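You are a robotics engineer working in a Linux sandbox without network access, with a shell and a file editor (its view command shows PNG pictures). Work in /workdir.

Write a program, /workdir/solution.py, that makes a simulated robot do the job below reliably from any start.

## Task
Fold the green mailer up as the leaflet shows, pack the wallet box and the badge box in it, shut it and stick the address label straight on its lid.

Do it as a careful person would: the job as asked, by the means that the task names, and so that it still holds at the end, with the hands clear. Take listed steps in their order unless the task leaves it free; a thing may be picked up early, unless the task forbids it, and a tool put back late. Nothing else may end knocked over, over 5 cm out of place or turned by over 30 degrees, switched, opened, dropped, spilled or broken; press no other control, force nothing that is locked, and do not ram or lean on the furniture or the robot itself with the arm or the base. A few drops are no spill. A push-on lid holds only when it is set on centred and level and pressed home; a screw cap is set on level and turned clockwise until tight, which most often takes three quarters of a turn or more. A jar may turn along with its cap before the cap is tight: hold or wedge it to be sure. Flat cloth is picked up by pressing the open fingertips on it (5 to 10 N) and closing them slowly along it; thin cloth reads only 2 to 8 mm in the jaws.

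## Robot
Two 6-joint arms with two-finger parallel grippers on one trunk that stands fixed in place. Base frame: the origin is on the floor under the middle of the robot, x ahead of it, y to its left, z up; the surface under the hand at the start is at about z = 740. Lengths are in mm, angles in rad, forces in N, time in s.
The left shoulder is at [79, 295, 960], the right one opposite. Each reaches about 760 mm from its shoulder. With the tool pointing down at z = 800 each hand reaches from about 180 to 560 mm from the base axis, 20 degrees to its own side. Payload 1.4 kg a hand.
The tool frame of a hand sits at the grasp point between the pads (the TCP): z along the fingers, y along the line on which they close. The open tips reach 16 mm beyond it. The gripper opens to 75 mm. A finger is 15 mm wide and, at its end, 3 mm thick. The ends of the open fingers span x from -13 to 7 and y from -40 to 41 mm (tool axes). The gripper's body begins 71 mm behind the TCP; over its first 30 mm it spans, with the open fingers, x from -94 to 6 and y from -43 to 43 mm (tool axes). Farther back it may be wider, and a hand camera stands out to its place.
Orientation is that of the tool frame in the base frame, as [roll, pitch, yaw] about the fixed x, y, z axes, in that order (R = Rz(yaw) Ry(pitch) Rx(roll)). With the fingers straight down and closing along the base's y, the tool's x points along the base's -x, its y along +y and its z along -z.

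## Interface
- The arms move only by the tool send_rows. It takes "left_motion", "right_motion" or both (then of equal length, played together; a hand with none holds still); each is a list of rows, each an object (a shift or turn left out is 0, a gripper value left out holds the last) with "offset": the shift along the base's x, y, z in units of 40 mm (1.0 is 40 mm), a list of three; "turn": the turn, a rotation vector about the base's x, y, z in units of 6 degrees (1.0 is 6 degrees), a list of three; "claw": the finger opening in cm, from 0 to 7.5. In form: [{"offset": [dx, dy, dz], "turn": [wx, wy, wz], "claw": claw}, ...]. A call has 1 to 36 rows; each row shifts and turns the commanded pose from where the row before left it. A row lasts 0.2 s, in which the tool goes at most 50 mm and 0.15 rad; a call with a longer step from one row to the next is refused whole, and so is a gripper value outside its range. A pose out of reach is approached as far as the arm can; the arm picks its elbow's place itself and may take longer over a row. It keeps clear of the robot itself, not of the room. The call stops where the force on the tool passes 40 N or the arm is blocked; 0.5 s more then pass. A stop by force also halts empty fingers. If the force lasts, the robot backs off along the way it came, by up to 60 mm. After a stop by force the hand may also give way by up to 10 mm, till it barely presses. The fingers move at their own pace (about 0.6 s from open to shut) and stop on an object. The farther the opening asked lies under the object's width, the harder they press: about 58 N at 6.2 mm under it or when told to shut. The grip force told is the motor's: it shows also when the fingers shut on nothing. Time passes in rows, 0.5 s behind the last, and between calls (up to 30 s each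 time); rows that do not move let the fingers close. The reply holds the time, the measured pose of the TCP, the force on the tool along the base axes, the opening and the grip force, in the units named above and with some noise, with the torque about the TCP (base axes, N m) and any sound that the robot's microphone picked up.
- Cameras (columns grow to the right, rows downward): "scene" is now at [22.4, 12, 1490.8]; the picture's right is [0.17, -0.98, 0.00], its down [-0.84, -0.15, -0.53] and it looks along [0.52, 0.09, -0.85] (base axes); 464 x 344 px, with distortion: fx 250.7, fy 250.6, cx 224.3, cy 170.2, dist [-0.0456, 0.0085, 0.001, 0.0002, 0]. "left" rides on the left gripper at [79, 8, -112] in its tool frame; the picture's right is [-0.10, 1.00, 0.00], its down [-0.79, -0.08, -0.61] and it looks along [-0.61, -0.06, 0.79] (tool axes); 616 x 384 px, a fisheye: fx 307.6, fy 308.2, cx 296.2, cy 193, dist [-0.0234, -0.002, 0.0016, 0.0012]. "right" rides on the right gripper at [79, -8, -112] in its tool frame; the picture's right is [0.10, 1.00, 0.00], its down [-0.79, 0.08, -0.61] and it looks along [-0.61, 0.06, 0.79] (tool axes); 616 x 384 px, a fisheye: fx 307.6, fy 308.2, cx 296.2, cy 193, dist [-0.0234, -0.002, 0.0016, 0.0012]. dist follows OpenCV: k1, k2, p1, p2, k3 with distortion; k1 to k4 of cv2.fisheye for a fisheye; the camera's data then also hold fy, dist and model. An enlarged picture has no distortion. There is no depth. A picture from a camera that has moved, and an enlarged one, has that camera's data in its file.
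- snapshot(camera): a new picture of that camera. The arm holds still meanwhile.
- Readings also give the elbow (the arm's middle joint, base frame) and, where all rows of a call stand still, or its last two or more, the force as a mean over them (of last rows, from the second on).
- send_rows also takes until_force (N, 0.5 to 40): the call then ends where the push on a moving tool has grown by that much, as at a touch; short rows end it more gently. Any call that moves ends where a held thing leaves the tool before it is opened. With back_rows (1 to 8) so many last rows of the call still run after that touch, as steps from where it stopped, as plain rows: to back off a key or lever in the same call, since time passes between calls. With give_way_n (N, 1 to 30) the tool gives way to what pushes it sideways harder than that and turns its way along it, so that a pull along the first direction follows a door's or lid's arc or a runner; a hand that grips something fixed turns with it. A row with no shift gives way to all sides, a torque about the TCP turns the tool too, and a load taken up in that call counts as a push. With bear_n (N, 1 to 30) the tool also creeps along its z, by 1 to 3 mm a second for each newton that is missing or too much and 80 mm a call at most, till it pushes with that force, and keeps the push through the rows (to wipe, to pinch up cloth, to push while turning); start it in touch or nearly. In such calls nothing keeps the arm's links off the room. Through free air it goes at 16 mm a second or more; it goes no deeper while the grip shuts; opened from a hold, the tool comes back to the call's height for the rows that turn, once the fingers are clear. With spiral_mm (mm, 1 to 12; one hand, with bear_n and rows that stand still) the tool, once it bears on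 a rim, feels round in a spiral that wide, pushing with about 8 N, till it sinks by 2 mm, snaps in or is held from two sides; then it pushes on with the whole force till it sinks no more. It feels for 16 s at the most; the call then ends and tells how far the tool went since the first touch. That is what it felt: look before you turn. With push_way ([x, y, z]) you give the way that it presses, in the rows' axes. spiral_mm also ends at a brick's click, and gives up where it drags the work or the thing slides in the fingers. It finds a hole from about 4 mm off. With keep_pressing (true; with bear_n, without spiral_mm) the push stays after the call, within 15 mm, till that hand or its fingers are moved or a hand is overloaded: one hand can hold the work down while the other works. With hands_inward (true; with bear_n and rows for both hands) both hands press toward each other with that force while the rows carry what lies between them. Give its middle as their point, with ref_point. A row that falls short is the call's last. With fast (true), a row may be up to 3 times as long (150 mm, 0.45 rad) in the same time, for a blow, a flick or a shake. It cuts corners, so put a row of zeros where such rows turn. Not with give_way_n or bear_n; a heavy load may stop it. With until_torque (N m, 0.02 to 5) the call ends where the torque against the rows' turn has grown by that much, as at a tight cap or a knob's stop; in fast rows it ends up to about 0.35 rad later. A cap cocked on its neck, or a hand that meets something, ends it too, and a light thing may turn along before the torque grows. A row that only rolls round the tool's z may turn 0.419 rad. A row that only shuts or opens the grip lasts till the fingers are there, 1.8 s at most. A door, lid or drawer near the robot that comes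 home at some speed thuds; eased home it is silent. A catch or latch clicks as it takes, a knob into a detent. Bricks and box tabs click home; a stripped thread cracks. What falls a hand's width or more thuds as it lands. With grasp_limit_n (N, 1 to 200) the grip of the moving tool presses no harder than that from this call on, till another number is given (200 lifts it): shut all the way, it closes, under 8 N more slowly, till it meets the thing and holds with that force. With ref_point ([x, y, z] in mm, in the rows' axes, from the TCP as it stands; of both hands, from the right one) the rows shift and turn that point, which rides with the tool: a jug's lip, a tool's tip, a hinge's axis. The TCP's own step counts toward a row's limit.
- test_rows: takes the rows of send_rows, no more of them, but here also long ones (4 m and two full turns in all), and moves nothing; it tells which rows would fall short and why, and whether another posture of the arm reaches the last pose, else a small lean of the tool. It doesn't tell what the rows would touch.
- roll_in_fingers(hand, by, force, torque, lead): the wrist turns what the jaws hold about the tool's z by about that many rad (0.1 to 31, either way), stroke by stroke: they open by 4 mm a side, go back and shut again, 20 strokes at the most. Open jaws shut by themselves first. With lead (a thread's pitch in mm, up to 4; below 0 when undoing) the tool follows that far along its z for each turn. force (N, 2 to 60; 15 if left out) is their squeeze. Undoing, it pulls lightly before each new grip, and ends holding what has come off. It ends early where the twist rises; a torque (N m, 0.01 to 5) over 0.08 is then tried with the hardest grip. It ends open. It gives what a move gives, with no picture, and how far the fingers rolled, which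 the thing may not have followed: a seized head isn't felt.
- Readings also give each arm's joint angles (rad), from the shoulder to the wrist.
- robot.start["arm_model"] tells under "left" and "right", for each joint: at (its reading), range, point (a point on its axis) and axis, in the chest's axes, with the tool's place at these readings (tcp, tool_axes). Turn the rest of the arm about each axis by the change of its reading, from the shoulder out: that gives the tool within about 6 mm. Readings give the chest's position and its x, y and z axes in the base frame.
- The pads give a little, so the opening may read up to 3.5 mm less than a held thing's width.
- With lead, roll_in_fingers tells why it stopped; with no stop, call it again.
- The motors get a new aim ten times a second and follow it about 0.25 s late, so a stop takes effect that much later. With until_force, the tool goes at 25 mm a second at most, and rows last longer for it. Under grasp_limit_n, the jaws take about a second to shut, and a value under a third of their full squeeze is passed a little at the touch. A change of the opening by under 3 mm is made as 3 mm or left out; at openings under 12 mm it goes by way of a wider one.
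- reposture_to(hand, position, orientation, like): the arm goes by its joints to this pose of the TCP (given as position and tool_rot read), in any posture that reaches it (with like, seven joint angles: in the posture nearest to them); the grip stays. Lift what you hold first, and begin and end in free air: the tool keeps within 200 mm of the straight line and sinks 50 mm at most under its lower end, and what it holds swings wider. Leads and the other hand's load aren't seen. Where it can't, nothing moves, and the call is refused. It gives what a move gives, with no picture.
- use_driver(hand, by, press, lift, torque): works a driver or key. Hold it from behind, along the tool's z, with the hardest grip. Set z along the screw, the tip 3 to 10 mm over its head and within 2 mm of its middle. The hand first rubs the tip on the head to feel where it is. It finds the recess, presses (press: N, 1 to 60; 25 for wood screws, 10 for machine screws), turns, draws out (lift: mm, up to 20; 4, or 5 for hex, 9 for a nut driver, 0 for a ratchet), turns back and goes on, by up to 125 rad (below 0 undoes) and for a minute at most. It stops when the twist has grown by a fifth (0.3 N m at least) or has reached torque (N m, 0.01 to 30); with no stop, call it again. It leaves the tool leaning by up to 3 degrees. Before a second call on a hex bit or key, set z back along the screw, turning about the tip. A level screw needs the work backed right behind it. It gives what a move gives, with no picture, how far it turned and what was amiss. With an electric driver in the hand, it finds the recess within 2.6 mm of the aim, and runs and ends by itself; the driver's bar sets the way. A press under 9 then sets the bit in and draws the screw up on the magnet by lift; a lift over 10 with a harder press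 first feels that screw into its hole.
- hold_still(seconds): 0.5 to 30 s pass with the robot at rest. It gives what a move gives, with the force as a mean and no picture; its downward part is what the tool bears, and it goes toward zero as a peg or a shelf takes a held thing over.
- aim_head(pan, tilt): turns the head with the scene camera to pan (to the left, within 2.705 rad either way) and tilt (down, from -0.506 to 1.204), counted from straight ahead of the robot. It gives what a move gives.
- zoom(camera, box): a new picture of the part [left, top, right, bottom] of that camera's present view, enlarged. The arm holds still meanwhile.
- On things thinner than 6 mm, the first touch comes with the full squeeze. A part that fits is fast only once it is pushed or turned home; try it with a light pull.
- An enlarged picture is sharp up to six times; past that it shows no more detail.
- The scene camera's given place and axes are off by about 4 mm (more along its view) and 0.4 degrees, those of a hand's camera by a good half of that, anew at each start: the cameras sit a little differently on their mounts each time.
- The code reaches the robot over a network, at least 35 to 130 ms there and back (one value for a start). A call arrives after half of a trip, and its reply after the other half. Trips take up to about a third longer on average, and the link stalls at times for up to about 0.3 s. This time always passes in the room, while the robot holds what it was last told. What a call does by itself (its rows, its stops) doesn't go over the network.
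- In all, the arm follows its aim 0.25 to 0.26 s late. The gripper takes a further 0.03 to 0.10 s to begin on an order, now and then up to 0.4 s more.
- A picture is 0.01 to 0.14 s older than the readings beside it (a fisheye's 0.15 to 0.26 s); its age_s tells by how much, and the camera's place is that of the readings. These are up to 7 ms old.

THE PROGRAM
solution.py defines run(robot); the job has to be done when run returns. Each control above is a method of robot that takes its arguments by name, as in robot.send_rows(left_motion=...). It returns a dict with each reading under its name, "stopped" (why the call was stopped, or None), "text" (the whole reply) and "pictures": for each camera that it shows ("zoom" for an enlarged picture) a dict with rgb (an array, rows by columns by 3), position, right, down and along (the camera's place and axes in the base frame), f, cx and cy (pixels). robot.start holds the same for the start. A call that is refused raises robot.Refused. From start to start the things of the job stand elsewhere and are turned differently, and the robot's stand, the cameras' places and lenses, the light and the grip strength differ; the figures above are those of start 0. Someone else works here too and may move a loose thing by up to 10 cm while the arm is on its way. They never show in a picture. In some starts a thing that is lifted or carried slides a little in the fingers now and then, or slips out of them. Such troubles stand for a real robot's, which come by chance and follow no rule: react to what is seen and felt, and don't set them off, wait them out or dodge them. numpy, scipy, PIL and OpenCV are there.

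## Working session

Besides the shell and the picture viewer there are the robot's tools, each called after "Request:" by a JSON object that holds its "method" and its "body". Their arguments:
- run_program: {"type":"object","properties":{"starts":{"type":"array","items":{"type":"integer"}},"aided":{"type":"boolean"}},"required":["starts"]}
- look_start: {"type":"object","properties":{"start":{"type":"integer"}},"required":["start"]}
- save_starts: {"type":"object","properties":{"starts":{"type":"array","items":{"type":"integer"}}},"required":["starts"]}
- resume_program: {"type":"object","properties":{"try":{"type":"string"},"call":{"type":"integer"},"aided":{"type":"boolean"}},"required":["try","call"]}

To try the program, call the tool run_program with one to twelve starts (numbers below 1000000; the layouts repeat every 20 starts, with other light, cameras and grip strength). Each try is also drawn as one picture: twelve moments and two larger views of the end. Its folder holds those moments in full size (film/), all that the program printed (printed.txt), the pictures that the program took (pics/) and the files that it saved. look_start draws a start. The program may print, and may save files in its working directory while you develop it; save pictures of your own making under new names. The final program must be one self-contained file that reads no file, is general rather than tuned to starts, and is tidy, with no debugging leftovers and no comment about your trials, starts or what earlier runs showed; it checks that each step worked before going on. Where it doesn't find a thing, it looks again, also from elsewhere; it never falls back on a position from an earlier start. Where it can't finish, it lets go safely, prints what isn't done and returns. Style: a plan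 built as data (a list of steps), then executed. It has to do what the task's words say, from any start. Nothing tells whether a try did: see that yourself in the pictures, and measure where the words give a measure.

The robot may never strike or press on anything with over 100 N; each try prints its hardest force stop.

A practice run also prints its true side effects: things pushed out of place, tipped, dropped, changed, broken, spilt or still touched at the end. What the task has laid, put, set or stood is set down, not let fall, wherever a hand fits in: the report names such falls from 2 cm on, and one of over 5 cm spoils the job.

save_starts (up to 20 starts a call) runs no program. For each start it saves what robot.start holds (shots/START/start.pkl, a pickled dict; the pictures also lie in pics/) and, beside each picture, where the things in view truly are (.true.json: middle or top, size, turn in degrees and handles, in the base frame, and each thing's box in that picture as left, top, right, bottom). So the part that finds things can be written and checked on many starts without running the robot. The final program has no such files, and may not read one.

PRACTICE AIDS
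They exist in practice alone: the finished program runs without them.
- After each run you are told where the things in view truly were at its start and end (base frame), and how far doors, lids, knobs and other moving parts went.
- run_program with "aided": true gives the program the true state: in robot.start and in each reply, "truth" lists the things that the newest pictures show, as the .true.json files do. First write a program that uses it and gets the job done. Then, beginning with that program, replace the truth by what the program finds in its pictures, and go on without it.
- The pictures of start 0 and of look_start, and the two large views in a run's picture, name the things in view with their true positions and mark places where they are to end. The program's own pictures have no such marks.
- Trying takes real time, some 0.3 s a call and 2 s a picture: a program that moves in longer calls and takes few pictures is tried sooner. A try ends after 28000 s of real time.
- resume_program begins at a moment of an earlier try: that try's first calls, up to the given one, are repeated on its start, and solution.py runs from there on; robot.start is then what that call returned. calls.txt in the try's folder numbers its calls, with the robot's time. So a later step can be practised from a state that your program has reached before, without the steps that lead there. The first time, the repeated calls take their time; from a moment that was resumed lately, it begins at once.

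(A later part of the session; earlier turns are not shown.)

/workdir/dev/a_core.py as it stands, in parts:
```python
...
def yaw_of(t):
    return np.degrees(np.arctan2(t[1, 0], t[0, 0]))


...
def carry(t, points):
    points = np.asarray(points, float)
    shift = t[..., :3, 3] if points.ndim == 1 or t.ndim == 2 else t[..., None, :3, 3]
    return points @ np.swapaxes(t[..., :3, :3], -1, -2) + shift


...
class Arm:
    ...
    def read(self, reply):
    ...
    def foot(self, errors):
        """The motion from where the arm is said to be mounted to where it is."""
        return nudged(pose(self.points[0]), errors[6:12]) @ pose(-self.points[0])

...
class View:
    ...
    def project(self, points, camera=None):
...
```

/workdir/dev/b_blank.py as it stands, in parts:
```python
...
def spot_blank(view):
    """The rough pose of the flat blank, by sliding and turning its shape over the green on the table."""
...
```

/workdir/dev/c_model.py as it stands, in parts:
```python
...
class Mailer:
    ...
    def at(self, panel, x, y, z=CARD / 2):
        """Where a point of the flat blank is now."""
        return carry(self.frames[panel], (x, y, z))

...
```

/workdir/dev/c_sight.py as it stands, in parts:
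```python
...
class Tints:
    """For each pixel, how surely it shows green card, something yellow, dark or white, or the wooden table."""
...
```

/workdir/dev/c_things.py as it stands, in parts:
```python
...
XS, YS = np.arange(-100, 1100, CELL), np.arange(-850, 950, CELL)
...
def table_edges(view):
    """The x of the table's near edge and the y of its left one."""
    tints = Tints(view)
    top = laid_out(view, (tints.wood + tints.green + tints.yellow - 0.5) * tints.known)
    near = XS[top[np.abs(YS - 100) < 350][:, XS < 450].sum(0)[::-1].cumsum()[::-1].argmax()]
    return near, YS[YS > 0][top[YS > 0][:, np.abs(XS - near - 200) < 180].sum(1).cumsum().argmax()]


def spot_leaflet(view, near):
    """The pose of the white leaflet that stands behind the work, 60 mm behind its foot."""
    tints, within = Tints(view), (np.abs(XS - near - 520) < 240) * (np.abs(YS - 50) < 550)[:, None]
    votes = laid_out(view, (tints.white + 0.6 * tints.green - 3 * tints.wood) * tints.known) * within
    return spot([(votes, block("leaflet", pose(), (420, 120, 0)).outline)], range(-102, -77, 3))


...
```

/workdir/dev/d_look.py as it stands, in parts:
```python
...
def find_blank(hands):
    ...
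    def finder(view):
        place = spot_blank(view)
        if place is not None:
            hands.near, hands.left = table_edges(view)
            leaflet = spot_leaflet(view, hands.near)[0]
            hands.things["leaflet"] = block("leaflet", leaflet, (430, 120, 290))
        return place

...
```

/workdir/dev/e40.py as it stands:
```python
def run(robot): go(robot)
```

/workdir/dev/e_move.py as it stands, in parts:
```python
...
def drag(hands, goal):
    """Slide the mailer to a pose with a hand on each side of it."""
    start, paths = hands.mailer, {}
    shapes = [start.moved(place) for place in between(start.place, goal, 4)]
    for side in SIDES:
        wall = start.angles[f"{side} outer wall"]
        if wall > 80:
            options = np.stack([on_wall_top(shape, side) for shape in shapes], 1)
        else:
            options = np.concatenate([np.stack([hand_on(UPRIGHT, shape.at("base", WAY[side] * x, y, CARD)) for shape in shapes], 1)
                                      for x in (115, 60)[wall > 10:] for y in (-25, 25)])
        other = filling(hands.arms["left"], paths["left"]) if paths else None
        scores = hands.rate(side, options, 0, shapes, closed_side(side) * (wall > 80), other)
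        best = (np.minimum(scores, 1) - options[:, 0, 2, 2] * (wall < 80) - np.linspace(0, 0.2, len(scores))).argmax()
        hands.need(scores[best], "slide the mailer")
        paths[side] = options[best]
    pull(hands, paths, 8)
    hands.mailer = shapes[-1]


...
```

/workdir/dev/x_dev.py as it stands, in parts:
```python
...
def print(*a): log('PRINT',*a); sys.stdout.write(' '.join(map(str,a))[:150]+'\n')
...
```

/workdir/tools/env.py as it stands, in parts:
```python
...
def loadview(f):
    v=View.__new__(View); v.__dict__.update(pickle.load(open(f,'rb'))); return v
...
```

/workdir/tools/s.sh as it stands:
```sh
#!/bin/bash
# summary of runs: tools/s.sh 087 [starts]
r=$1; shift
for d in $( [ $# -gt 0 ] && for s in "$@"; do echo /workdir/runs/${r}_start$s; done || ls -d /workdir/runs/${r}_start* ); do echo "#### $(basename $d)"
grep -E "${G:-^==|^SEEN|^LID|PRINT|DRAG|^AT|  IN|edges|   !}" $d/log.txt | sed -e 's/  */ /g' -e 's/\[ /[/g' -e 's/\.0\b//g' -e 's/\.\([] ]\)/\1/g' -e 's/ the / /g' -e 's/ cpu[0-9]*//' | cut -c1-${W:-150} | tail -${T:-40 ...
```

View /workdir/runs/088_start8/scene.png

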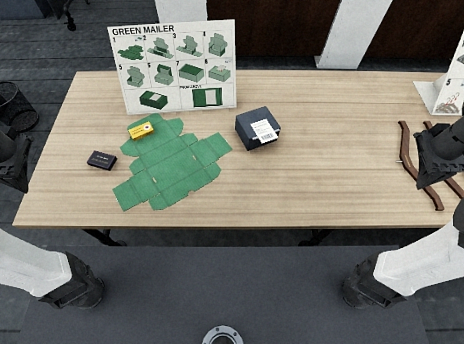

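```bash
cd /workdir && python3 - <<'E'
s=open('dev/c_things.py').read()
s=s.replace('''def spot_leaflet(view, near):
    """The pose of the white leaflet that stands behind the work, 60 mm behind its foot."""
    tints, within = Tints(view), (np.abs(XS - near - 520) < 240) * (np.abs(YS - 50) < 550)[:, None]
''','''def spot_leaflet(view, blank):
    """The pose of the white leaflet that stands behind the flat blank, 60 mm behind its foot."""
    tints, within = Tints(view), (np.abs(XS - blank[0, 3] - 470) < 220) * (np.abs(YS - 50) < 550)[:, None]
''')
open('dev/c_things.py','w').write(s)
s=open('dev/d_look.py').read()
s=s.replace("spot_leaflet(view, hands.near)[0]","spot_leaflet(view, place)[0]")
open('dev/d_look.py','w').write(s)
s=open('dev/e_move.py').read()
s=s.replace("(115, 60)[wall > 10:]","((60,) if wall > 10 else (115, 60))")
open('dev/e_move.py','w').write(s)
E
tools/b.sh e40.py >/dev/null; cat > tools/t5.py <<'E'
exec(open('/workdir/tools/env.py').read())
import glob
out=[]
vs=[loadview(f) for f in sorted(glob.glob('/workdir/runs/'+sys.argv[1]+'*/scene.view'))]
for i,v in enumerate(vs):
    near,left=table_edges(v); b=spot_blank(v); p,s=spot_leaflet(v,b); print(i,near,left,b[0,3],p[:2,3],round(yaw_of(p)),round(s,2),end=' | ')
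    im=v.rgb[:,:,::-1].copy(); at=v.project(carry(p,[(-210,-60,0),(210,-60,0)])).astype(int); cv2.line(im,tuple(at[0].tolist()),tuple(at[1].tolist()),(0,0,255),2)
    out.append(cv2.resize(im[:220],None,fx=.6,fy=.6))
out+=[out[0]*0]*(-len(out)%5)
cv2.imwrite('/tmp/m.png',np.vstack([np.hstack(out[i:i+5]) for i in range(0,len(out),5)]))
E
python3 tools/t5.py '08[6-8]'; cat dev/f_pack.py dev/g_label.py
```

```text
# ---------------------------------------------------------------- packing

def box_routes(start, stops, goal, tilt=0):
    """Poses of a box on its way through some stops to a goal, where it is tilted, for each way round that it can turn."""
    places = np.array([start[:3, 3], *stops, goal[:3, 3]])
    lengths = np.linalg.norm(np.diff(places, axis=0), axis=1)
    places = np.vstack([places[:1]] + [np.linspace(a, b, int(length / 45) + 2)[1:]
                                       for a, b, length in zip(places, places[1:], lengths)])
    gone = np.r_[0, np.linalg.norm(np.diff(places[:, :2], axis=0), axis=1).cumsum()]
    shares = np.minimum(gone / max(gone[-1] - 150, gone[-1] / 2, 1), 1)
    least = wrap(yaw_of(goal) - yaw_of(start), 180)
    return [pose(places, turn(goal[:3, 0], shares * tilt) @ turn(UP, yaw_of(start) + shares * by))
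            for by in (least, least - 180 * np.sign(least))]


def plan_carry(hands, name, routes):
    """The ease of the best grasp and route for a box, and the tool's poses along it."""
    width = GOODS[name][1]
    rots = np.concatenate([turn((0, 1, 0), face * np.arange(-30, 51, 10)) @ pointing(face=(face, 0, 0)) for face in (1, -1)])
    grasps = hand_on(rots, (0, 0, 5) + 6 * rots[:, :, 2] * (1, 1, 0))
    options = []
    for route in routes:
        paths = route @ grasps[:, None]
        scores = hands.rate("left", np.concatenate([raised(paths[:, :1], 30), paths], 1),
                            [75, 75] + [width + 4] * (len(route) - 1), touched=(name, "front wall", "back wall", "lid"))
        merits = np.minimum(scores, 0.8) - 0.2 * rots[:, 2, 2] - 0.01 * len(options)
        options.append((merits.max(), scores[merits.argmax()], paths[merits.argmax()]))
    return max(options, key=lambda option: option[0])[1:]


def carry_box(hands, name, path):
    """Take a box across its width, carry it low and set it down."""
    rig, arm, width = hands.rig, hands.arms["left"], GOODS[name][1]
    grasp = come_over(hands, name, raised(path[0], 30), 75) @ path[0]
    rig.move({"left": [raised(grasp, 22)]}, step=8)
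    rig.settle("left", 3, 2)
    rig.move({"left": [grasp, Mark(grasp, 0, rows=7)]}, step=10, grasp_limit_n=16)
    if abs(arm.width - width) > 5:
        raise Trouble(f"the {name} isn't between the fingers")
    rig.move({"left": list(path[1:-2])}, step=16)
    rig.settle("left", 2, 2)
    if abs(arm.width - width) > 5:
        raise Trouble(f"the {name} slipped out")
    rig.move({"left": [path[-2], Mark(path[-1], force=-1.5 * UP), Mark(path[-1], width + 8, rows=4),
                       raised(path[-1], 20), path[-3]]}, step=8)


def pack(hands, name):
    """Lay a box in the middle of the mailer, on top of what is there."""
    m, start = hands.mailer, hands.things[name].frame
    stops = [start[:3, 3] + 28 * UP] + [m.at("base", *p) for p in ((-215, -20, 32), (-160, -20, 76), (0, -8, 76), (0, 5, 48))]
    score, path = plan_carry(hands, name, box_routes(start, stops, m.place @ pose((0, 13, hands.floor + 7)), 13))
    hands.need(score, f"pack the {name}")
    carry_box(hands, name, path)


# ---------------------------------------------------------------- shutting

def pinch_lid(hands, side, shapes, other):
    """Hold the upright lid by reaching over its flat wing."""
    way = WAY[side]
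    fingers = turn(UP, way * np.arange(-10, 61, 10)) @ (-way, 0, 0)
    grasps = np.concatenate([hand((way * 59, y, CARD / 2), fingers, face * np.cross(fingers, UP))
                             for face in (1, -1) for y in (145, 160, 172)])
    paths = np.stack([shapes[0].frames["lid"] @ grasps @ pose((0, 0, -d)) for d in (95, 45, 0, 0)], 1)
    scores = hands.rate(side, paths, [36, 36, 36, 3], shapes[:1] * 3 + [shapes[-4]], ("lid", f"{side} wing"), other)
    hands.need(scores.max(), "hold the lid")
    outside, _, grasp, _ = paths[scores.argmax()]
    hands.travel(side, outside, 36)
    hands.rig.move({side: [grasp, Mark(grasp, 0, rows=5), Mark(grasp, force=-6 * UP, rows=4)]}, step=12, grasp_limit_n=50)
    return [Mark(grasp, rows=3), Mark(grasp, 36, rows=4), outside]


# The front fingertip's way round the crease of a wing or the flap: outward and forward of the crease, the opening,
# the fold's angle and the push for each 100 mm of crease.
TAB_IN = [(37, 10, 10, 20, 2.4), (33, 20, 20, 37, 2.8), (25, 29, 32, 55, 2.6), (14, 35, 42, 73, 2.2), (0, 36, 46, 93, 2),
          (-20, 33, 43, 123, 1.8), (-38, 31, 39, 140, 1.5)]
TAB_OUT = [(-38, 27, 30, 150, 0), (-38, 65, 72, 100, 0), (30, 65, 72, 90, 0)]


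def fold_tab(hands, side, tab):
    """Funnel a wing or the flap between the jaws, one finger behind the lid, and squeeze it toward the lid."""
    m, rig, holder = hands.mailer.folded({"lid": min(hands.mailer.angles["lid"], 6)}), hands.rig, OTHER[side]
    _, _, at, out = PANELS[tab]
    start, along, length = m.angles[tab], np.cross(out, UP), 1.5 if tab == "flap" else 0.9
    first = [(*(turn(UP, start) @ (r, -off, 0))[:2], 10, start, 0) for r, off in ((60, 30), (38, 14))]
    moments = np.array(first + [moment for moment in TAB_IN if moment[3] > start + 8] + TAB_OUT)
    shapes, widths = [m.folded({tab: angle}) for angle in moments[:, 3]], moments[:, 2]
    places = carry(m.frames["lid"], at + (WAY[side] * 15 * (tab == "flap"), 0, 0) + moments[:, :2] @ (out, UP))
    fingers = turn(UP, np.arange(-45, 46, 7.5)) @ -out
    rots = m.frames["lid"][:3, :3] @ np.concatenate([turn(along, slant) @ pointing(fingers, face * np.cross(fingers, UP))
                                                     for slant in (0, -12, 12) for face in (1, -1)])
    forward = rots[:, None, :, 1] * np.sign(rots[:, None, :, 1] @ m.way(UP, "lid"))[..., None]
    paths = holding(rots[:, None], TIP, places - forward * widths[:, None] / 2)
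    scores = hands.rate(side, paths, widths, shapes, (tab, "lid"))
    best = (np.minimum(scores, 1.1) - np.linspace(0, 0.15, len(scores))).argmax()
    hands.need(scores[best], f"fold the {tab}")
    filled = filling(hands.arms[side], paths[best], 45)
    hands.draw_back(side)
    if tab == "flap":
        leave = pinch_lid(hands, holder, shapes, filled)
    else:
        hold, room = hands.find_hold(holder, [(0, 2), (-20, 2), (20, 2)], shapes, filled)
        hands.need(room, "hold the mailer down")
        hands.press(holder, hold, 11)
        leave = [Mark(hold.tool, rows=2), raised(hold.tool, 25)]
    marks = [Mark(tool, width, shape.way(UP, tab) * push * length, gradual=True)
             for tool, width, shape, push in zip(paths[best], widths, shapes, moments[:, 4])]
    hands.travel(side, marks[0].tool, widths[0])
    rig.follow({side: marks[1:-3]}, slips=2, grasp_limit_n=15)
    rig.move({side: [marks[-3]._replace(rows=4)]}, slips=2)
    rig.wait(12)
    rig.move({side: [marks[-2]._replace(rows=5), marks[-1]]}, step=10, slips=2)
    hands.mailer = shapes[-1]
    hands.draw_back(side)
    rig.move({holder: leave}, step=15)


def side_holds(mailer, side, outward=80):
    """Poses in which the open fingertips stand on the top of a side wall, clear of the lid's way."""
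    way = WAY[side]
    return np.array([holding(mailer.place[:3, :3] @ turn((1, 0, 0), 0) @ turn((0, 1, 0), way * lean) @ pointing(face=(-way, 0, 0)),
                             (7, 0, 16), mailer.at("base", way * outward, 0, WALL + 5 * np.tan(np.radians(lean))))
                     for lean in (15, 22, 30)])


# The jaws astride the lid's front edge: the angles of lid and flap, the hand's tilt, the opening, and the two pushes.
LID_DOWN = [(15, 88, 0, 75, 3, 0), (30, 88, 2, 75, 3.2, 0), (44, 88, 10, 62, 3, 0), (48, 117, 14, 33, 3, 2.6),
            (55, 117, 20, 33, 2.7, 2.6), (62, 117, 27, 33, 2.4, 2.6), (69, 117, 32, 33, 2.2, 2.6),
            (72, 100, 14, 50, 2.4, 0), (78, 92, 5, 75, 2.4, 0), (87, 90, 3, 75, 3, 0)]


def plan_lid(hands, side):
    m, way, holder = hands.mailer, WAY[side], OTHER[side]
    start = m.angles["lid"]
    moments = np.array([(start, 88, start / 5, 75, 0, 0)] * 3 + [moment for moment in LID_DOWN if moment[0] > min(start + 5, 45)])
    shapes, widths = [m.folded({"lid": lid, "flap": flap}) for lid, flap in moments[:, :2]], moments[:, 3]
    offs, lifts = np.r_[12, 12, 2, np.zeros(len(moments) - 3)], np.r_[50, np.zeros(len(moments) - 1)]
    paths = []
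    for x in (0, 20):
        places = np.array([shape.at("lid", way * x, 180, -off) + lift * UP for shape, off, lift in zip(shapes, offs, lifts)])
        for lean in range(0, 51, 10):
            for face in (1, -1):
                rots = m.place[:3, :3] @ turn((1, 0, 0), moments[:, 2]) @ turn((0, 1, 0), way * lean) @ pointing(face=(face, 0, 0))
                back = rots[:, :, 1] * np.sign(rots[:, :, 1] @ m.way((0, 1, 0)))[:, None]
                paths.append(holding(rots, TIP, places - back * widths[:, None] / 2 - 5.5 * np.sin(np.radians(lean)) * rots[:, :, 2]))
    paths, holds, options = np.array(paths), side_holds(m, holder), []
    rooms = hands.rate(holder, np.stack([raised(holds, 25), holds, holds, holds], 1), 50, [m, *shapes[2::len(shapes) // 3][:3]],
                       (*side_walls(holder), f"{holder} front ear", f"{holder} back ear", f"{holder} wing", "lid"))
    for index, (hold, room) in enumerate(zip(holds, rooms)):
        scores = hands.rate(side, paths, widths, shapes, ("lid", "flap"), filling(hands.arms[holder], hold, 50))
        best = (np.minimum(scores, 1) - np.linspace(0, 0.1, len(scores))).argmax()
        options.append((min(scores[best], room, 0.9), -index, paths[best]))
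    score, index, path = max(options, key=lambda option: option[:2])
    marks = [Mark(tool, width, on_lid * shape.way(UP, "lid") + on_flap * shape.way(UP, "flap"), gradual=True)
             for tool, shape, (_, _, _, width, on_lid, on_flap) in zip(path, shapes, moments)]
    return score, side, -index, marks


def shut_lid(hands):
    """Lower the lid with one fingertip while the other holds the flap in, so that it passes inside the front wall."""
    m, rig = hands.mailer, hands.rig
    score, side, index, marks = max((plan_lid(hands, side) for side in SIDES), key=lambda option: option[0])
    hands.need(score, "shut the lid")
    holder = OTHER[side]
    hands.draw_back(side)
    for outward in (81, 77, 73):
        hands.press(holder, Mark(side_holds(m, holder, outward)[index], 50), 15)
        if hands.arms[holder].miss()[2] < 4:
            break
        hands.let_go(holder, 45)
    hands.travel(side, marks[0].tool, 75)
    rig.move({side: marks[1:3]}, step=10)
    rig.follow({side: marks[3:]}, every_way=True, slips=2, grasp_limit_n=12)
    rig.move({side: [marks[-1]._replace(force=-14 * UP, rows=6)]})
    rig.wait(5)
    hands.mailer = m.folded({"lid": 90, "flap": 90, "left wing": 90, "right wing": 90})


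def press_lid(hands):
    """Press the lid home near its front edge, which wedges its flap behind the front wall."""
    m = hands.mailer
    shut = m.folded({"lid": 90})
    rots = ROTATIONS[ROTATIONS[:, 2, 2] < -0.8]
    paths = np.stack([hand_on(rots, place) for place in (m.at("lid", 0, 185, 0) + 20 * UP, shut.at("lid", 0, 185, 0))], 1)
    merits = {side: np.minimum(hands.rate(side, paths, 0, [m, shut], ("lid", "flap")), 1) - 2 * rots[:, 2, 2] for side in SIDES}
    side = max(SIDES, key=lambda side: merits[side].max())
    above, down = paths[merits[side].argmax()]
    hands.need(merits[side].max() + 2 * down[2, 2], "press the lid home")
    force = min(22, strongest(hands.arms[side], down))
    hands.travel(side, above)
    hands.rig.move({side: [Mark(down, force=-2 * UP, rows=4), Mark(down, force=-force * UP, rows=4)]}, step=8)
    hands.rig.wait(4)
    hands.rig.move({side: [Mark(down, rows=3), raised(down, 40)]}, step=8)
    hands.mailer, hands.floor = shut, WALL


# ---------------------------------------------------------------- the label

class Pinch:
    """The jaws on the label's free end, in its frame, with the fingers turned from its length by a slant."""

    def __init__(self, slant, face):
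        self.slant, self.along = slant, turn(UP, slant) @ (0, 1, 0)
        self.point = np.array([14 * np.sin(np.radians(slant)), -28.5, 0])
        self.grip = hand(self.point, self.along, face * np.cross(self.along, UP))

    def tool(self, pitch, height=0.0, back=0.0, width=0.0):
        """The pose with the fingers pitched down and the lower fingertip at a height over the pinch."""
        tipped = about(self.point, np.cross(UP, self.along), pitch)
        return pose(height * UP - back * self.along + width / 2 * tipped[:3, 2]) @ tipped @ self.grip

    def picking(self, pitch):
        under = 14 * np.tan(np.radians(pitch)) + 6
        width = max((under + 10) / np.cos(np.radians(pitch)), 26)
        steps = [(-under, 40, width), (-under, 0, width), (-2, 0, width), (0, 0, 0), (15, -4, 0), (35, -9, 0), (70, -19, 0)]
        return np.array([self.tool(pitch, *step) for step in steps]), [step[2] for step in steps]

    def laying(self, pitch):
        hover = 82 * np.sin(np.radians(pitch)) + 10
        return np.array([self.tool(pitch, *step) for step in ((hover + 25, 0), (hover, 0), (5, 0), (9, 0), (9, 24), (35, 28))])


def best_pitch(hands, frame, paths, widths, touched=()):
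    """The merit and the ease of the best of some paths of the right hand, which get steeper, and its index."""
    scores = hands.rate("right", frame @ np.array(paths), widths, touched=touched)
    merits = np.minimum(scores, 0.8) - 0.06 * np.arange(len(paths))
    return merits.max(), scores[merits.argmax()], merits.argmax()


def plan_label(hands):
    """The best pinch for both taking the label and laying it, with the ease and the hand's pitch for each."""
    options, picks, lays = [], (20, 30, 40, 50), (20, 28, 36)
    for pinch in [hands.pinch] if hands.pinch else [Pinch(slant, face) for slant in range(-75, 76, 15) for face in (1, -1)]:
        paths, widths = zip(*map(pinch.picking, picks))
        picking = best_pitch(hands, hands.label, paths, np.max(widths, 0), ("feeder",))
        if picking[1] > -0.3:
            laying = best_pitch(hands, hands.mailer.place @ ON_LID, list(map(pinch.laying, lays)), 0, ("lid", "flap", "front wall"))
            options.append((min(picking[0], laying[0]) + 0.3 * (picking[0] + laying[0]) - abs(pinch.slant) / 400,
                            min(picking[1], laying[1]), pinch, picks[picking[2]], lays[laying[2]]))
    return max(options, key=lambda option: option[0], default=(0, -1, None, 0, 0))[1:]


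def take_label(hands, pinch, pitch):
    """Pinch the label's free end and peel it off the feeder."""
    rig, (path, widths) = hands.rig, pinch.picking(pitch)
    hands.travel("right", hands.label @ path[0], widths[0])
    place = close_look(hands, rig.scene, block("label", hands.label, LABEL), "white")
    if place is None or np.linalg.norm(gap(place, hands.label)) > 8:
        raise Trouble("the label isn't where it was")
    behind, under, touch, shut, *peel = hands.label @ path
    rig.settle("right", 2, 2)
    rig.move({"right": [under, touch, Mark(shut, 0, rows=8, gradual=True), Mark(shut, rows=3)]}, step=6, grasp_limit_n=25)
    hands.pinch = pinch
    rig.move({"right": peel}, step=5)


def aim_label(hands, hover):
    """With the label held over the lid: see how it lies in the fingers, and give the motion that puts it right."""
    rig, fix = hands.rig, np.eye(4)
    corners = carry(inv(hands.pinch.grip), block("label", pose(), LABEL).corners()[:4])
    meant = carry(hover, corners)
    for _ in range(3):
        rig.move({"right": [fix @ hover]}, step=8)
        rig.settle("right")
        tool = hands.arms["right"].tool()
        close = without_arms(hands, rig.zoom(rig.scene, carry(tool, corners), 12))
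        seen, share = match(close, Tints(close).votes("white"), corners, tool)
        if share < 0.2:
            hands.pinch = None
            raise Trouble("the label isn't between the fingers")
        found = carry(seen, corners)
        shift, skew = (meant - found).mean(0) * (1, 1, 0), np.degrees(np.cross(unit(found[1] - found[0]), unit(meant[1] - meant[0]))[2])
        fix = pose(shift) @ about(found.mean(0), UP, skew) @ fix
        if np.linalg.norm(shift) < 2 and abs(skew) < 1:
            break
    return fix


def lay_label(hands):
    """Lay the label on the lid, and let it go once the other hand holds it down."""
    rig = hands.rig
    score, pinch, pick, lay = plan_label(hands)
    hands.need(score, "take the label to the lid")
    path = hands.mailer.place @ ON_LID @ pinch.laying(lay)
    hold, room = hands.find_hold("left", [(12, 17)], [], filling(hands.arms["right"], path[2:]), 30)
    hands.need(room, "hold the label down")
    if hands.pinch is None:
        take_label(hands, pinch, pick)
    hands.travel("right", path[0])
    _, _, down, opened, away, off = aim_label(hands, path[1]) @ path
    rig.move({"right": [down]}, step=4)
    hands.press("left", hold, 8)
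    hands.pinch = None
    rig.move({"right": [Mark(down, 8, rows=3), opened, away, off]}, step=4, slips=1)
    hands.draw_back("right")
    hands.let_go("left")


def smooth_label(hands):
    """Dab the label down all over, from its middle outward, while the other hand keeps the mailer still."""
    spots = sorted(((x, y) for x in range(-24, 25, 12) for y in np.linspace(-37, 37, 7)), key=np.linalg.norm)
    places = carry(hands.label, np.c_[spots, np.zeros(len(spots))])
    hold, room = hands.find_hold("left", [(-55, 0)], [], np.c_[places + 10 * UP, np.full(len(spots), 8)], 50)
    rots = ROTATIONS[ROTATIONS[:, 2, 2] < -0.75]
    scores = hands.rate("right", np.stack([hand_on(rots, place) for place in places[-4:]], 1), 0,
                        other=filling(hands.arms["left"], hold.tool, 50))
    best = (np.minimum(scores, 0.8) - rots[:, 2, 2]).argmax()
    hands.need(min(room, scores[best]), "smooth the label")
    tools = [hand_on(rots[best], place) for place in places]
    hands.press("left", hold, 10)
    hands.travel("right", raised(tools[0], 20))
    hands.rig.move({"right": [mark for tool in tools for mark in (
        raised(tool, 9), raised(tool, 7), Mark(tool, force=-7 * UP, rows=2), Mark(tool, force=-7 * UP), Mark(raised(tool, 9), rows=2))]}, step=20)Traceback (most recent call last):
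  File "/workdir/tools/t5.py", line 6, in <module>
    near,left=table_edges(v); b=spot_blank(v); p,s=spot_leaflet(v,b); print(i,near,left,b[0,3],p[:2,3],round(yaw_of(p)),round(s,2),end=' | ')
                                                                      ~~~~~^^^^^^^^^^^^^^^^^^^^^^^^^^^^^^^^^^^^^^^^^^^^^^^^^^^^^^^^^^^^^^^^^^
TypeError: print() got an unexpected keyword argument 'end'
```

```bash
cd /workdir && cat tools/env.py; echo "import builtins; print=builtins.print" >> tools/env.py; python3 tools/t5.py '08[6-8]'
```

```text
import os,sys,pickle,json,time
_cwd=os.getcwd(); os.chdir('/tmp')
exec(open('/workdir/solution.py').read())
os.chdir(_cwd)
def loadview(f):
    v=View.__new__(View); v.__dict__.update(pickle.load(open(f,'rb'))); return v
def picview(f):
    d=json.load(open(f.replace('.png','.json'))); d['rgb']=cv2.imread(f)[:,:,::-1].copy(); return View(d)
0 248.0 610.0 420.0 [780. 194.] -93 0.6 | 1 192.0 550.0 308.0 [656. -70.] -90 0.7 | 2 188.0 442.0 260.0 [640. -94.] -90 0.76 | 3 200.0 550.0 336.0 [736.   2.] -87 0.62 | 4 256.0 658.0 460.0 [ 648. -262.] -90 0.16 | 
```

Request:
{"method": "run_program", "body": {"starts": [5,8,10], "aided": true}}

```text
start 5: the program crashed; ended at 382 s after 135 calls; force stops 0; side effects: none; picture: runs/089_start5/film.png
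truly, at the start (base frame, mm): green mailer middle [334.0, 62.0, 741.0], turned -57.0 degrees; wallet box middle [323.0, 293.0, 749.0], turned 141.0 degrees; green mailer inside top [338.0, 64.0, 743.0], turned -57.0 degrees; badge box middle [627.0, 306.0, 748.0], turned -71.0 degrees; address label middle [329.0, -351.0, 815.0], turned -79.0 degrees; green mailer left back ear middle [346.0, 191.0, 741.0], turned to 0.0 degrees (shut 90.0, open 0.0); green mailer left lid wing middle [420.0, 227.0, 741.0], turned to 0.0 degrees (shut 90.0, open 0.0); green mailer left outer wall middle [274.0, 158.0, 741.0], turned to -0.0 degrees (shut 90.0, open 0.0); green mailer left wall top middle [256.0, 185.0, 741.0], turned to -0.0 degrees (shut 90.0, open 0.0); green mailer back wall middle [403.0, 106.0, 741.0], turned to -0.0 degrees (shut 90.0, open 0.0); green mailer left inner wall middle [239.0, 212.0, 741.0], turned to -0.0 degrees (shut 90.0, open 0.0); green mailer right front ear middle [322.0, -67.0, 741.0], turned to -0.0 degrees (shut 90.0, open 0.0); green mailer front wall middle [266.0, 19.0, 741.0], turned to 0.0 degrees (shut 90.0, open 0.0); green mailer lid middle [470.0, 149.0, 741.0], turned to -0.0 degrees (shut 90.0, open 0.0); green mailer right outer wall middle [395.0, -33.0, 741.0], turned to -0.0 degrees (shut 90.0, open 0.0); green mailer left front ear middle [212.0, 106.0, 741.0], turned to -0.0 degrees (shut 90.0, open 0.0)
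truly, at the end (base frame, mm): green mailer middle [353.0, 65.0, 742.0], turned -58.0 degrees; wallet box middle [321.0, 394.0, 749.0], turned 141.0 degrees; green mailer inside top [356.0, 67.0, 743.0], turned -58.0 degrees; badge box middle [501.0, 395.0, 748.0], turned -71.0 degrees; address label middle [329.0, -351.0, 815.0], turned -79.0 degrees; label feeder middle [369.0, -343.0, 777.0], turned -79.0 degrees; green mailer left inner wall middle [259.0, 217.0, 742.0], turned to -0.0 degrees (shut 90.0, open 0.0); green mailer left wall top middle [276.0, 189.0, 742.0], turned to -0.0 degrees (shut 90.0, open 0.0); green mailer left lid wing middle [442.0, 226.0, 753.0], turned to 32.8 degrees (shut 90.0, open 0.0); green mailer left back ear middle [367.0, 194.0, 742.0], turned to 0.2 degrees (shut 90.0, open 0.0); green mailer left outer wall middle [293.0, 161.0, 742.0], turned to 0.1 degrees (shut 90.0, open 0.0); green mailer left front ear middle [234.0, 112.0, 755.0], turned to 0.0 degrees (shut 90.0, open 0.0); hanger bar middle [425.0, -746.0, 746.0], turned 180.0 degrees; green mailer lid middle [489.0, 150.0, 741.0], turned to 0.1 degrees (shut 90.0, open 0.0)
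truly, parts that move: green mailer left back ear turns from 90 (shut) to 0 (open) degrees: 0 at the start, 0 to 0.2 on the way, 0.2 at the end; green mailer left lid wing turns from 90 (shut) to 0 (open) degrees: 0 at the start, 0 to 60.4 on the way, 32.8 at the end; green mailer left outer wall turns from 90 (shut) to 0 (open) degrees: -0 at the start, -0 to 0.3 on the way, 0.1 at the end; green mailer left wall top turns from 90 (shut) to 0 (open) degrees: -0 at the start, -0.1 to -0 on the way, -0 at the end; green mailer back wall turns from 90 (shut) to 0 (open) degrees: -0 at the start, -0.1 to -0 on the way, -0.1 at the end; green mailer left inner wall turns from 90 (shut) to 0 (open) degrees: -0 at the start, -0 to -0 on the way, -0 at the end; green mailer right front ear turns from 90 (shut) to 0 (open) degrees: -0 at the start, -0 to -0 on the way, 0 at the end; green mailer front wall turns from 90 (shut) to 0 (open) degrees: 0 at the start, 0 to 53.9 on the way, 28.3 at the end
Trying to crease the left wing: the fingertip doesn't find the edge of the card.
Traceback (most recent call last):
  File "solution.py", line 2490, in run
    def run(robot): go(robot)
                    ~~^^^^^^^
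  File "solution.py", line 2458, in go
    try: execute(h,PLAN); print('DONE')
         ~~~~~~~^^^^^^^^
  File "solution.py", line 2308, in execute
    if attempt(hands, step):
       ~~~~~~~^^^^^^^^^^^^^
  File "solution.py", line 2447, in attempt
    ok=_attempt(h,step)
  File "solution.py", line 2282, in attempt
    if step.place is None or hands.pinch or not make_room(hands, step.place, *step.act):
                                                ~~~~~~~~~^^^^^^^^^^^^^^^^^^^^^^^^^^^^^^
  File "solution.py", line 1848, in make_room
    if found > max(room + 0.1, ENOUGH) and Rehearsal(hands, here).room_for(drag, places[pick]) > ENOUGH:
                                           ~~~~~~~~~~~~~~~~~~~~~~~~~~~~~~~^^^^^^^^^^^^^^^^^^^^
  File "solution.py", line 1250, in room_for
    act(self, *args)
    ~~~^^^^^^^^^^^^^
  File "solution.py", line 2439, in drag
    _drag(h,goal)
    ~~~~~^^^^^^^^
  File "solution.py", line 1817, in drag
    scores = hands.rate(side, options, 0, shapes, closed_side(side) * (wall > 80), other)
                                                  ~~~~~~~~~~~~~~~~~~^~~~~~~~~~~~~
TypeError: can't multiply sequence by non-int of type 'numpy.bool'

start 8: the program crashed; ended at 124 s after 61 calls; force stops 0; side effects: none; picture: runs/089_start8/film.png
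truly, at the start (base frame, mm): green mailer middle [450.0, 162.0, 741.0], turned -56.0 degrees; wallet box middle [477.0, 414.0, 749.0], turned 73.0 degrees; green mailer inside top [453.0, 164.0, 743.0], turned -56.0 degrees; badge box middle [601.0, 297.0, 751.0], turned 120.0 degrees; address label middle [551.0, -137.0, 815.0], turned -67.0 degrees; green mailer left inner wall middle [350.0, 310.0, 741.0], turned to 0.0 degrees (shut 90.0, open 0.0); green mailer left wall top middle [368.0, 283.0, 741.0], turned to 0.0 degrees (shut 90.0, open 0.0); green mailer left outer wall middle [387.0, 256.0, 741.0], turned to 0.0 degrees (shut 90.0, open 0.0); green mailer front wall middle [383.0, 117.0, 742.0], turned to -0.0 degrees (shut 90.0, open 0.0); green mailer right front ear middle [441.0, 33.0, 742.0], turned to -0.0 degrees (shut 90.0, open 0.0); green mailer left front ear middle [326.0, 203.0, 741.0], turned to -0.0 degrees (shut 90.0, open 0.0); green mailer left back ear middle [458.0, 292.0, 741.0], turned to 0.0 degrees (shut 90.0, open 0.0); green mailer left lid wing middle [531.0, 330.0, 741.0], turned to 0.0 degrees (shut 90.0, open 0.0); green mailer right outer wall middle [513.0, 69.0, 741.0], turned to -0.0 degrees (shut 90.0, open 0.0); green mailer right wall top middle [531.0, 41.0, 741.0], turned to -0.0 degrees (shut 90.0, open 0.0); green mailer back wall middle [517.0, 208.0, 741.0], turned to -0.0 degrees (shut 90.0, open 0.0)
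truly, at the end (base frame, mm): green mailer middle [449.0, 153.0, 742.0], turned -48.0 degrees; wallet box middle [450.0, 442.0, 749.0], turned 34.0 degrees; green mailer inside top [452.0, 155.0, 743.0], turned -48.0 degrees; badge box middle [320.0, 389.0, 748.0], turned 129.0 degrees; address label middle [551.0, -137.0, 815.0], turned -67.0 degrees; green mailer left inner wall middle [330.0, 285.0, 742.0], turned to -0.0 degrees (shut 90.0, open 0.0); green mailer left wall top middle [352.0, 262.0, 742.0], turned to -0.0 degrees (shut 90.0, open 0.0); green mailer left outer wall middle [374.0, 237.0, 742.0], turned to 0.1 degrees (shut 90.0, open 0.0); green mailer left back ear middle [440.0, 282.0, 742.0], turned to 0.1 degrees (shut 90.0, open 0.0); green mailer left front ear middle [323.0, 178.0, 753.0], turned to -0.0 degrees (shut 90.0, open 0.0); green mailer left lid wing middle [506.0, 329.0, 742.0], turned to 0.0 degrees (shut 90.0, open 0.0); hanger bar middle [475.0, -646.0, 746.0], turned 180.0 degrees; green mailer back wall middle [509.0, 207.0, 742.0], turned to -0.0 degrees (shut 90.0, open 0.0); green mailer lid middle [569.0, 260.0, 742.0], turned to -0.0 degrees (shut 90.0, open 0.0); green mailer front wall middle [391.0, 101.0, 754.0], turned to 24.9 degrees (shut 90.0, open 0.0)
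truly, parts that move: green mailer left inner wall turns from 90 (shut) to 0 (open) degrees: 0 at the start, 0 to 0 on the way, -0 at the end; green mailer left wall top turns from 90 (shut) to 0 (open) degrees: 0 at the start, 0 to 0 on the way, -0 at the end; green mailer left outer wall turns from 90 (shut) to 0 (open) degrees: 0 at the start, 0 to 0.1 on the way, 0.1 at the end; green mailer front wall turns from 90 (shut) to 0 (open) degrees: -0 at the start, -0 to 48.7 on the way, 24.9 at the end; green mailer right front ear turns from 90 (shut) to 0 (open) degrees: -0 at the start, -0 to -0 on the way, 0 at the end; green mailer left front ear turns from 90 (shut) to 0 (open) degrees: -0 at the start, -0 to -0 on the way, -0 at the end; green mailer left back ear turns from 90 (shut) to 0 (open) degrees: 0 at the start, 0 to 0.1 on the way, 0.1 at the end; green mailer left lid wing turns from 90 (shut) to 0 (open) degrees: 0 at the start, 0 to 0 on the way, 0 at the end
Traceback (most recent call last):
  File "solution.py", line 2490, in run
    def run(robot): go(robot)
                    ~~^^^^^^^
  File "solution.py", line 2458, in go
    try: execute(h,PLAN); print('DONE')
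         ~~~~~~~^^^^^^^^
  File "solution.py", line 2308, in execute
    if attempt(hands, step):
       ~~~~~~~^^^^^^^^^^^^^
  File "solution.py", line 2447, in attempt
    ok=_attempt(h,step)
  File "solution.py", line 2282, in attempt
    if step.place is None or hands.pinch or not make_room(hands, step.place, *step.act):
                                                ~~~~~~~~~^^^^^^^^^^^^^^^^^^^^^^^^^^^^^^
  File "solution.py", line 1848, in make_room
    if found > max(room + 0.1, ENOUGH) and Rehearsal(hands, here).room_for(drag, places[pick]) > ENOUGH:
                                           ~~~~~~~~~~~~~~~~~~~~~~~~~~~~~~~^^^^^^^^^^^^^^^^^^^^
  File "solution.py", line 1250, in room_for
    act(self, *args)
    ~~~^^^^^^^^^^^^^
  File "solution.py", line 2439, in drag
    _drag(h,goal)
    ~~~~~^^^^^^^^
  File "solution.py", line 1817, in drag
    scores = hands.rate(side, options, 0, shapes, closed_side(side) * (wall > 80), other)
                                                  ~~~~~~~~~~~~~~~~~~^~~~~~~~~~~~~
TypeError: can't multiply sequence by non-int of type 'numpy.bool'

start 10: the program crashed; ended at 172 s after 78 calls; force stops 0; side effects: none; picture: runs/089_start10/film.png
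truly, at the start (base frame, mm): green mailer middle [395.0, 98.0, 741.0], turned -80.0 degrees; wallet box middle [462.0, 361.0, 749.0], turned -114.0 degrees; green mailer inside top [399.0, 99.0, 743.0], turned -80.0 degrees; badge box middle [577.0, 192.0, 751.0], turned 124.0 degrees; address label middle [536.0, -343.0, 815.0], turned -79.0 degrees; green mailer right front ear middle [334.0, -16.0, 742.0], turned to -0.0 degrees (shut 90.0, open 0.0); green mailer front wall middle [315.0, 84.0, 742.0], turned to -0.0 degrees (shut 90.0, open 0.0); green mailer right wall top middle [420.0, -45.0, 742.0], turned to -0.0 degrees (shut 90.0, open 0.0); green mailer right outer wall middle [414.0, -13.0, 742.0], turned to -0.0 degrees (shut 90.0, open 0.0); green mailer right inner wall middle [425.0, -77.0, 742.0], turned to -0.0 degrees (shut 90.0, open 0.0); green mailer right back ear middle [491.0, 11.0, 741.0], turned to 0.0 degrees (shut 90.0, open 0.0); green mailer left front ear middle [299.0, 186.0, 741.0], turned to -0.0 degrees (shut 90.0, open 0.0); green mailer back wall middle [475.0, 112.0, 741.0], turned to -0.0 degrees (shut 90.0, open 0.0); green mailer left outer wall middle [375.0, 210.0, 741.0], turned to 0.0 degrees (shut 90.0, open 0.0); green mailer left inner wall middle [364.0, 274.0, 741.0], turned to -0.0 degrees (shut 90.0, open 0.0); green mailer left wall top middle [370.0, 242.0, 741.0], turned to -0.0 degrees (shut 90.0, open 0.0)
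truly, at the end (base frame, mm): green mailer middle [230.0, 209.0, 741.0], turned -45.0 degrees; wallet box middle [456.0, 420.0, 749.0], turned -126.0 degrees; green mailer inside top [232.0, 212.0, 743.0], turned -45.0 degrees; badge box middle [325.0, 391.0, 752.0], turned 159.0 degrees; address label middle [536.0, -343.0, 815.0], turned -79.0 degrees; green mailer left lid wing middle [277.0, 389.0, 742.0], turned to 0.0 degrees (shut 90.0, open 0.0); green mailer left back ear middle [214.0, 338.0, 742.0], turned to 0.0 degrees (shut 90.0, open 0.0); green mailer lid middle [343.0, 322.0, 742.0], turned to -0.0 degrees (shut 90.0, open 0.0); green mailer tuck flap middle [397.0, 376.0, 742.0], turned to 0.0 degrees (shut 90.0, open 0.0); green mailer back wall middle [287.0, 266.0, 742.0], turned to -0.0 degrees (shut 90.0, open 0.0); green mailer left wall top middle [127.0, 313.0, 741.0], turned to 0.0 degrees (shut 90.0, open 0.0); green mailer left inner wall middle [104.0, 335.0, 741.0], turned to 0.0 degrees (shut 90.0, open 0.0); green mailer left outer wall middle [150.0, 289.0, 741.0], turned to 0.0 degrees (shut 90.0, open 0.0); green mailer right lid wing middle [409.0, 256.0, 742.0], turned to 0.0 degrees (shut 90.0, open 0.0); green mailer right back ear middle [358.0, 193.0, 742.0], turned to 0.0 degrees (shut 90.0, open 0.0); label feeder middle [575.0, -335.0, 777.0], turned -79.0 degrees
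truly, parts that move: green mailer right front ear turns from 90 (shut) to 0 (open) degrees: -0 at the start, -0 to -0 on the way, -0 at the end; green mailer front wall turns from 90 (shut) to 0 (open) degrees: -0 at the start, -0 to -0 on the way, -0 at the end; green mailer right wall top turns from 90 (shut) to 0 (open) degrees: -0 at the start, -0 to -0 on the way, 0 at the end; green mailer right outer wall turns from 90 (shut) to 0 (open) degrees: -0 at the start, -0 to -0 on the way, -0 at the end; green mailer right inner wall turns from 90 (shut) to 0 (open) degrees: -0 at the start, -0 to -0 on the way, -0 at the end; green mailer right back ear turns from 90 (shut) to 0 (open) degrees: 0 at the start, 0 to 0 on the way, 0 at the end; green mailer left front ear turns from 90 (shut) to 0 (open) degrees: -0 at the start, -0 to -0 on the way, 0 at the end; green mailer back wall turns from 90 (shut) to 0 (open) degrees: -0 at the start, -0 to -0 on the way, -0 at the end
Traceback (most recent call last):
  File "solution.py", line 2490, in run
    def run(robot): go(robot)
                    ~~^^^^^^^
  File "solution.py", line 2458, in go
    try: execute(h,PLAN); print('DONE')
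         ~~~~~~~^^^^^^^^
  File "solution.py", line 2308, in execute
    if attempt(hands, step):
       ~~~~~~~^^^^^^^^^^^^^
  File "solution.py", line 2447, in attempt
    ok=_attempt(h,step)
  File "solution.py", line 2282, in attempt
    if step.place is None or hands.pinch or not make_room(hands, step.place, *step.act):
                                                ~~~~~~~~~^^^^^^^^^^^^^^^^^^^^^^^^^^^^^^
  File "solution.py", line 1848, in make_room
    if found > max(room + 0.1, ENOUGH) and Rehearsal(hands, here).room_for(drag, places[pick]) > ENOUGH:
                                           ~~~~~~~~~~~~~~~~~~~~~~~~~~~~~~~^^^^^^^^^^^^^^^^^^^^
  File "solution.py", line 1250, in room_for
    act(self, *args)
    ~~~^^^^^^^^^^^^^
  File "solution.py", line 2439, in drag
    _drag(h,goal)
    ~~~~~^^^^^^^^
  File "solution.py", line 1817, in drag
    scores = hands.rate(side, options, 0, shapes, closed_side(side) * (wall > 80), other)
                                                  ~~~~~~~~~~~~~~~~~~^~~~~~~~~~~~~
TypeError: can't multiply sequence by non-int of type 'numpy.bool'
```

```bash
cd /workdir && tools/s.sh 089 | grep -v "File\|got =\|def run\|~~"; sed -n '/^class Tints/,/^class Fit/p' dev/c_sight.py; cat > /tmp/a.py <<'E'
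exec(open('/workdir/tools/env.py').read())
out=[]
for f in ('089_start8','089_start10'):
    v=loadview('/workdir/runs/'+f+'/scene.view'); t=Tints(v)
    out.append(np.hstack([v.rgb[:200,:,::-1],(np.dstack([t.white,t.green,t.wood])[:200]*255).astype(np.uint8)]))
cv2.imwrite('/tmp/m.png',np.vstack(out))
E
python3 /tmp/a.py
```

```text
#### 089_start10
== 0 find things and where hands truly are t0
AT address label [538 -344] -79 [2 -1] -0.1 0
AT wallet box [463 360] 64 [1 -2] -2.5 0
AT badge box [580 191] 124 [4 -1] 0.1 0
edges 244 558 leaflet [584 -150] -90
== 38 slide wallet box aside t0
SEEN LBE=-3(0) [397 98] -80 [395, 98, 741] -80 fit 4
AT wallet box [466 391] 64 [2 -2] -2.2 0
== 49 slide badge box aside t0
SEEN FW=-4(-0) L=-5(-0) LWT=-4(0) LIW=-4(0) RFE=-2? [233 208] -47 [230, 209, 741] -45 fit 166,67,78,78,79,14
AT badge box [328 391] 159 [3 0] -0 0
== 78 crease front wall t0
#### 089_start5
== 0 find things and where hands truly are t0
AT address label [326 -354] -80 [-3 -3] -0.8 0
AT wallet box [321 289] 141 [-2 -4] 0.2 0
AT badge box [624 301] 109 [-2 -5] 0.4 0
edges 200 546 leaflet [740 -2] -87
== 38 slide wallet box aside t0
SEEN [332 60] -58 [334, 62, 741] -57 fit 3
AT wallet box [319 390] 142 [-2 -4] 0.5 0
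== 49 slide badge box aside t0
SEEN [333 60] -58 [334, 62, 741] -57 fit 4
AT badge box [498 390] 109 [-2 -5] 0.2 0
== 60 crease front wall t0
SEEN [335 62] -58 [337, 64, 742] -57 fit 3,3
== 74 crease front wall t0
SEEN [342 66] -58 [344, 68, 742] -58 fit 3,3
== 88 crease front wall t0
SEEN FW=27? [350 69] -58 [351, 72, 742] -58 fit 3,3
== 101 crease left wing t0
PRINT Trying to crease left wing: fingertip doesn't find edge of card.
SEEN [351 66] -58 [353, 69, 742] -58 fit 3
== 113 crease left wing t0
SEEN LW=9(13) [351 64] -58 [353, 67, 742] -58 fit 3,3
== 124 crease left wing t0
SEEN LW=33 [351 63] -59 [353, 65, 742] -58 fit 3,3
== 135 stand back wall up t0
#### 089_start8
== 0 find things and where hands truly are t0
AT address label [554 -133] -67 [3 4] -0.2 0
AT wallet box [480 416] 73 [2 2] -0.4 0
AT badge box [605 300] 120 [4 4] 0.3 0
edges 256 658 leaflet [648 -246] -90
== 35 slide badge box aside t0
SEEN LFE=3(0) [446 154] -49 [445, 152, 741] -49 fit 3
AT badge box [322 391] 129 [2 2] -0.1 0
== 47 crease front wall t0
SEEN FW=26 [450 155] -48 [449, 153, 742] -48 fit 3,3
== 61 crease left wing t0
class Tints:
    """For each pixel, how surely it shows green card, something yellow, dark or white, or the wooden table."""

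    def __init__(self, view):
        image, self.known = cv2.GaussianBlur(view.rgb.astype(np.float32), (0, 0), 0.5), view.hidden == 0
        total = image.sum(-1) + 15
        lead = (image[..., 1] - image[..., ::2].max(-1)) / total
        full = np.median(lead[lead > 0.04]) if (lead > 0.04).any() else 0.12
        self.green = ramp(lead / max(full, 0.08), 0.1, 0.7)
        warm = (lead < 0.01) & (image[..., 0] - image[..., 2] > 0.045 * total) & (total > 200)
        ratio = (image + 5) / ((np.median(image[warm], 0) if warm.any() else np.array([180, 160, 125])) + 5)
        cool, light = np.log(ratio[..., 2] / ratio[..., 0]), ratio.mean(-1)
        self.yellow = ramp(-cool, 0.35, 0.65) * ramp(light, 0.25, 0.4)
        self.dark = ramp(light, 0.8, 0.45) * ramp(cool - np.minimum(light - 0.4, 0), 0.05, 0.2) * (1 - self.green)
        self.white = ramp(light, 0.7, 0.95) * ramp(cool, 0.12, 0.24) * (1 - self.green)
        self.wood = np.clip(1 - self.green - self.yellow - self.dark - self.white, 0, 1) * ramp(light, 0.25, 0.4)

    def votes(self, tint):
        """For each pixel: 1 for the tint, -1 for card or table, 0 for what is hidden or may be print."""
        return (getattr(self, tint) - self.wood - self.green * (tint != "green")) * self.known


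def closed(mask, size):
    return cv2.morphologyEx(mask, cv2.MORPH_CLOSE, cv2.getStructuringElement(cv2.MORPH_ELLIPSE, (size, size)))


def opened(mask, size):
    return 1 - closed(1 - mask, size)


def draw(view, mailer):
    """Where an enlarged picture would show the mailer's green."""
    frames = inv(view.pose) @ np.array([mailer.frames[name] for name in PANELS])
    corners = carry(frames[OWNERS], CORNERS)
    normals = np.cross(corners[:, 1] - corners[:, 0], corners[:, 2] - corners[:, 1])
    offsets = (normals * corners[:, 0]).sum(1)
    at = corners[..., :2] / corners[..., 2:] * view.focal + view.centre
    size = view.rgb.shape[1::-1]
    low, high = np.clip(at.min(1), 0, size).astype(int), np.clip(at.max(1) + 2, 0, size).astype(int)
    u, v = [((np.arange(n) - c) / f).astype(np.float32) for n, c, f in zip(size, view.centre, view.focal)]
    nearness, green = np.zeros((2, *size[::-1]), np.float32)
    for i in np.flatnonzero((offsets < 0) & (high > low).all(1)):
        (left, top), (right, bottom) = low[i], high[i]
        inside = np.zeros((bottom - top, right - left), np.uint8)
        cv2.fillConvexPoly(inside, np.round((at[i] - low[i]) * 16).astype(np.int32), 1, shift=4)
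        a, b, c = (normals[i] / offsets[i]).tolist()
        near = np.minimum(a * u[left:right] + (b * v[top:bottom, None] + c), 1 / corners[i, :, 2].min(), dtype=np.float32)
        shown = (inside > 0) & (near > nearness[top:bottom, left:right])
        np.copyto(nearness[top:bottom, left:right], near, where=shown)
        np.copyto(green[top:bottom, left:right], GREEN[i], where=shown)
    return green


class Fit:
```

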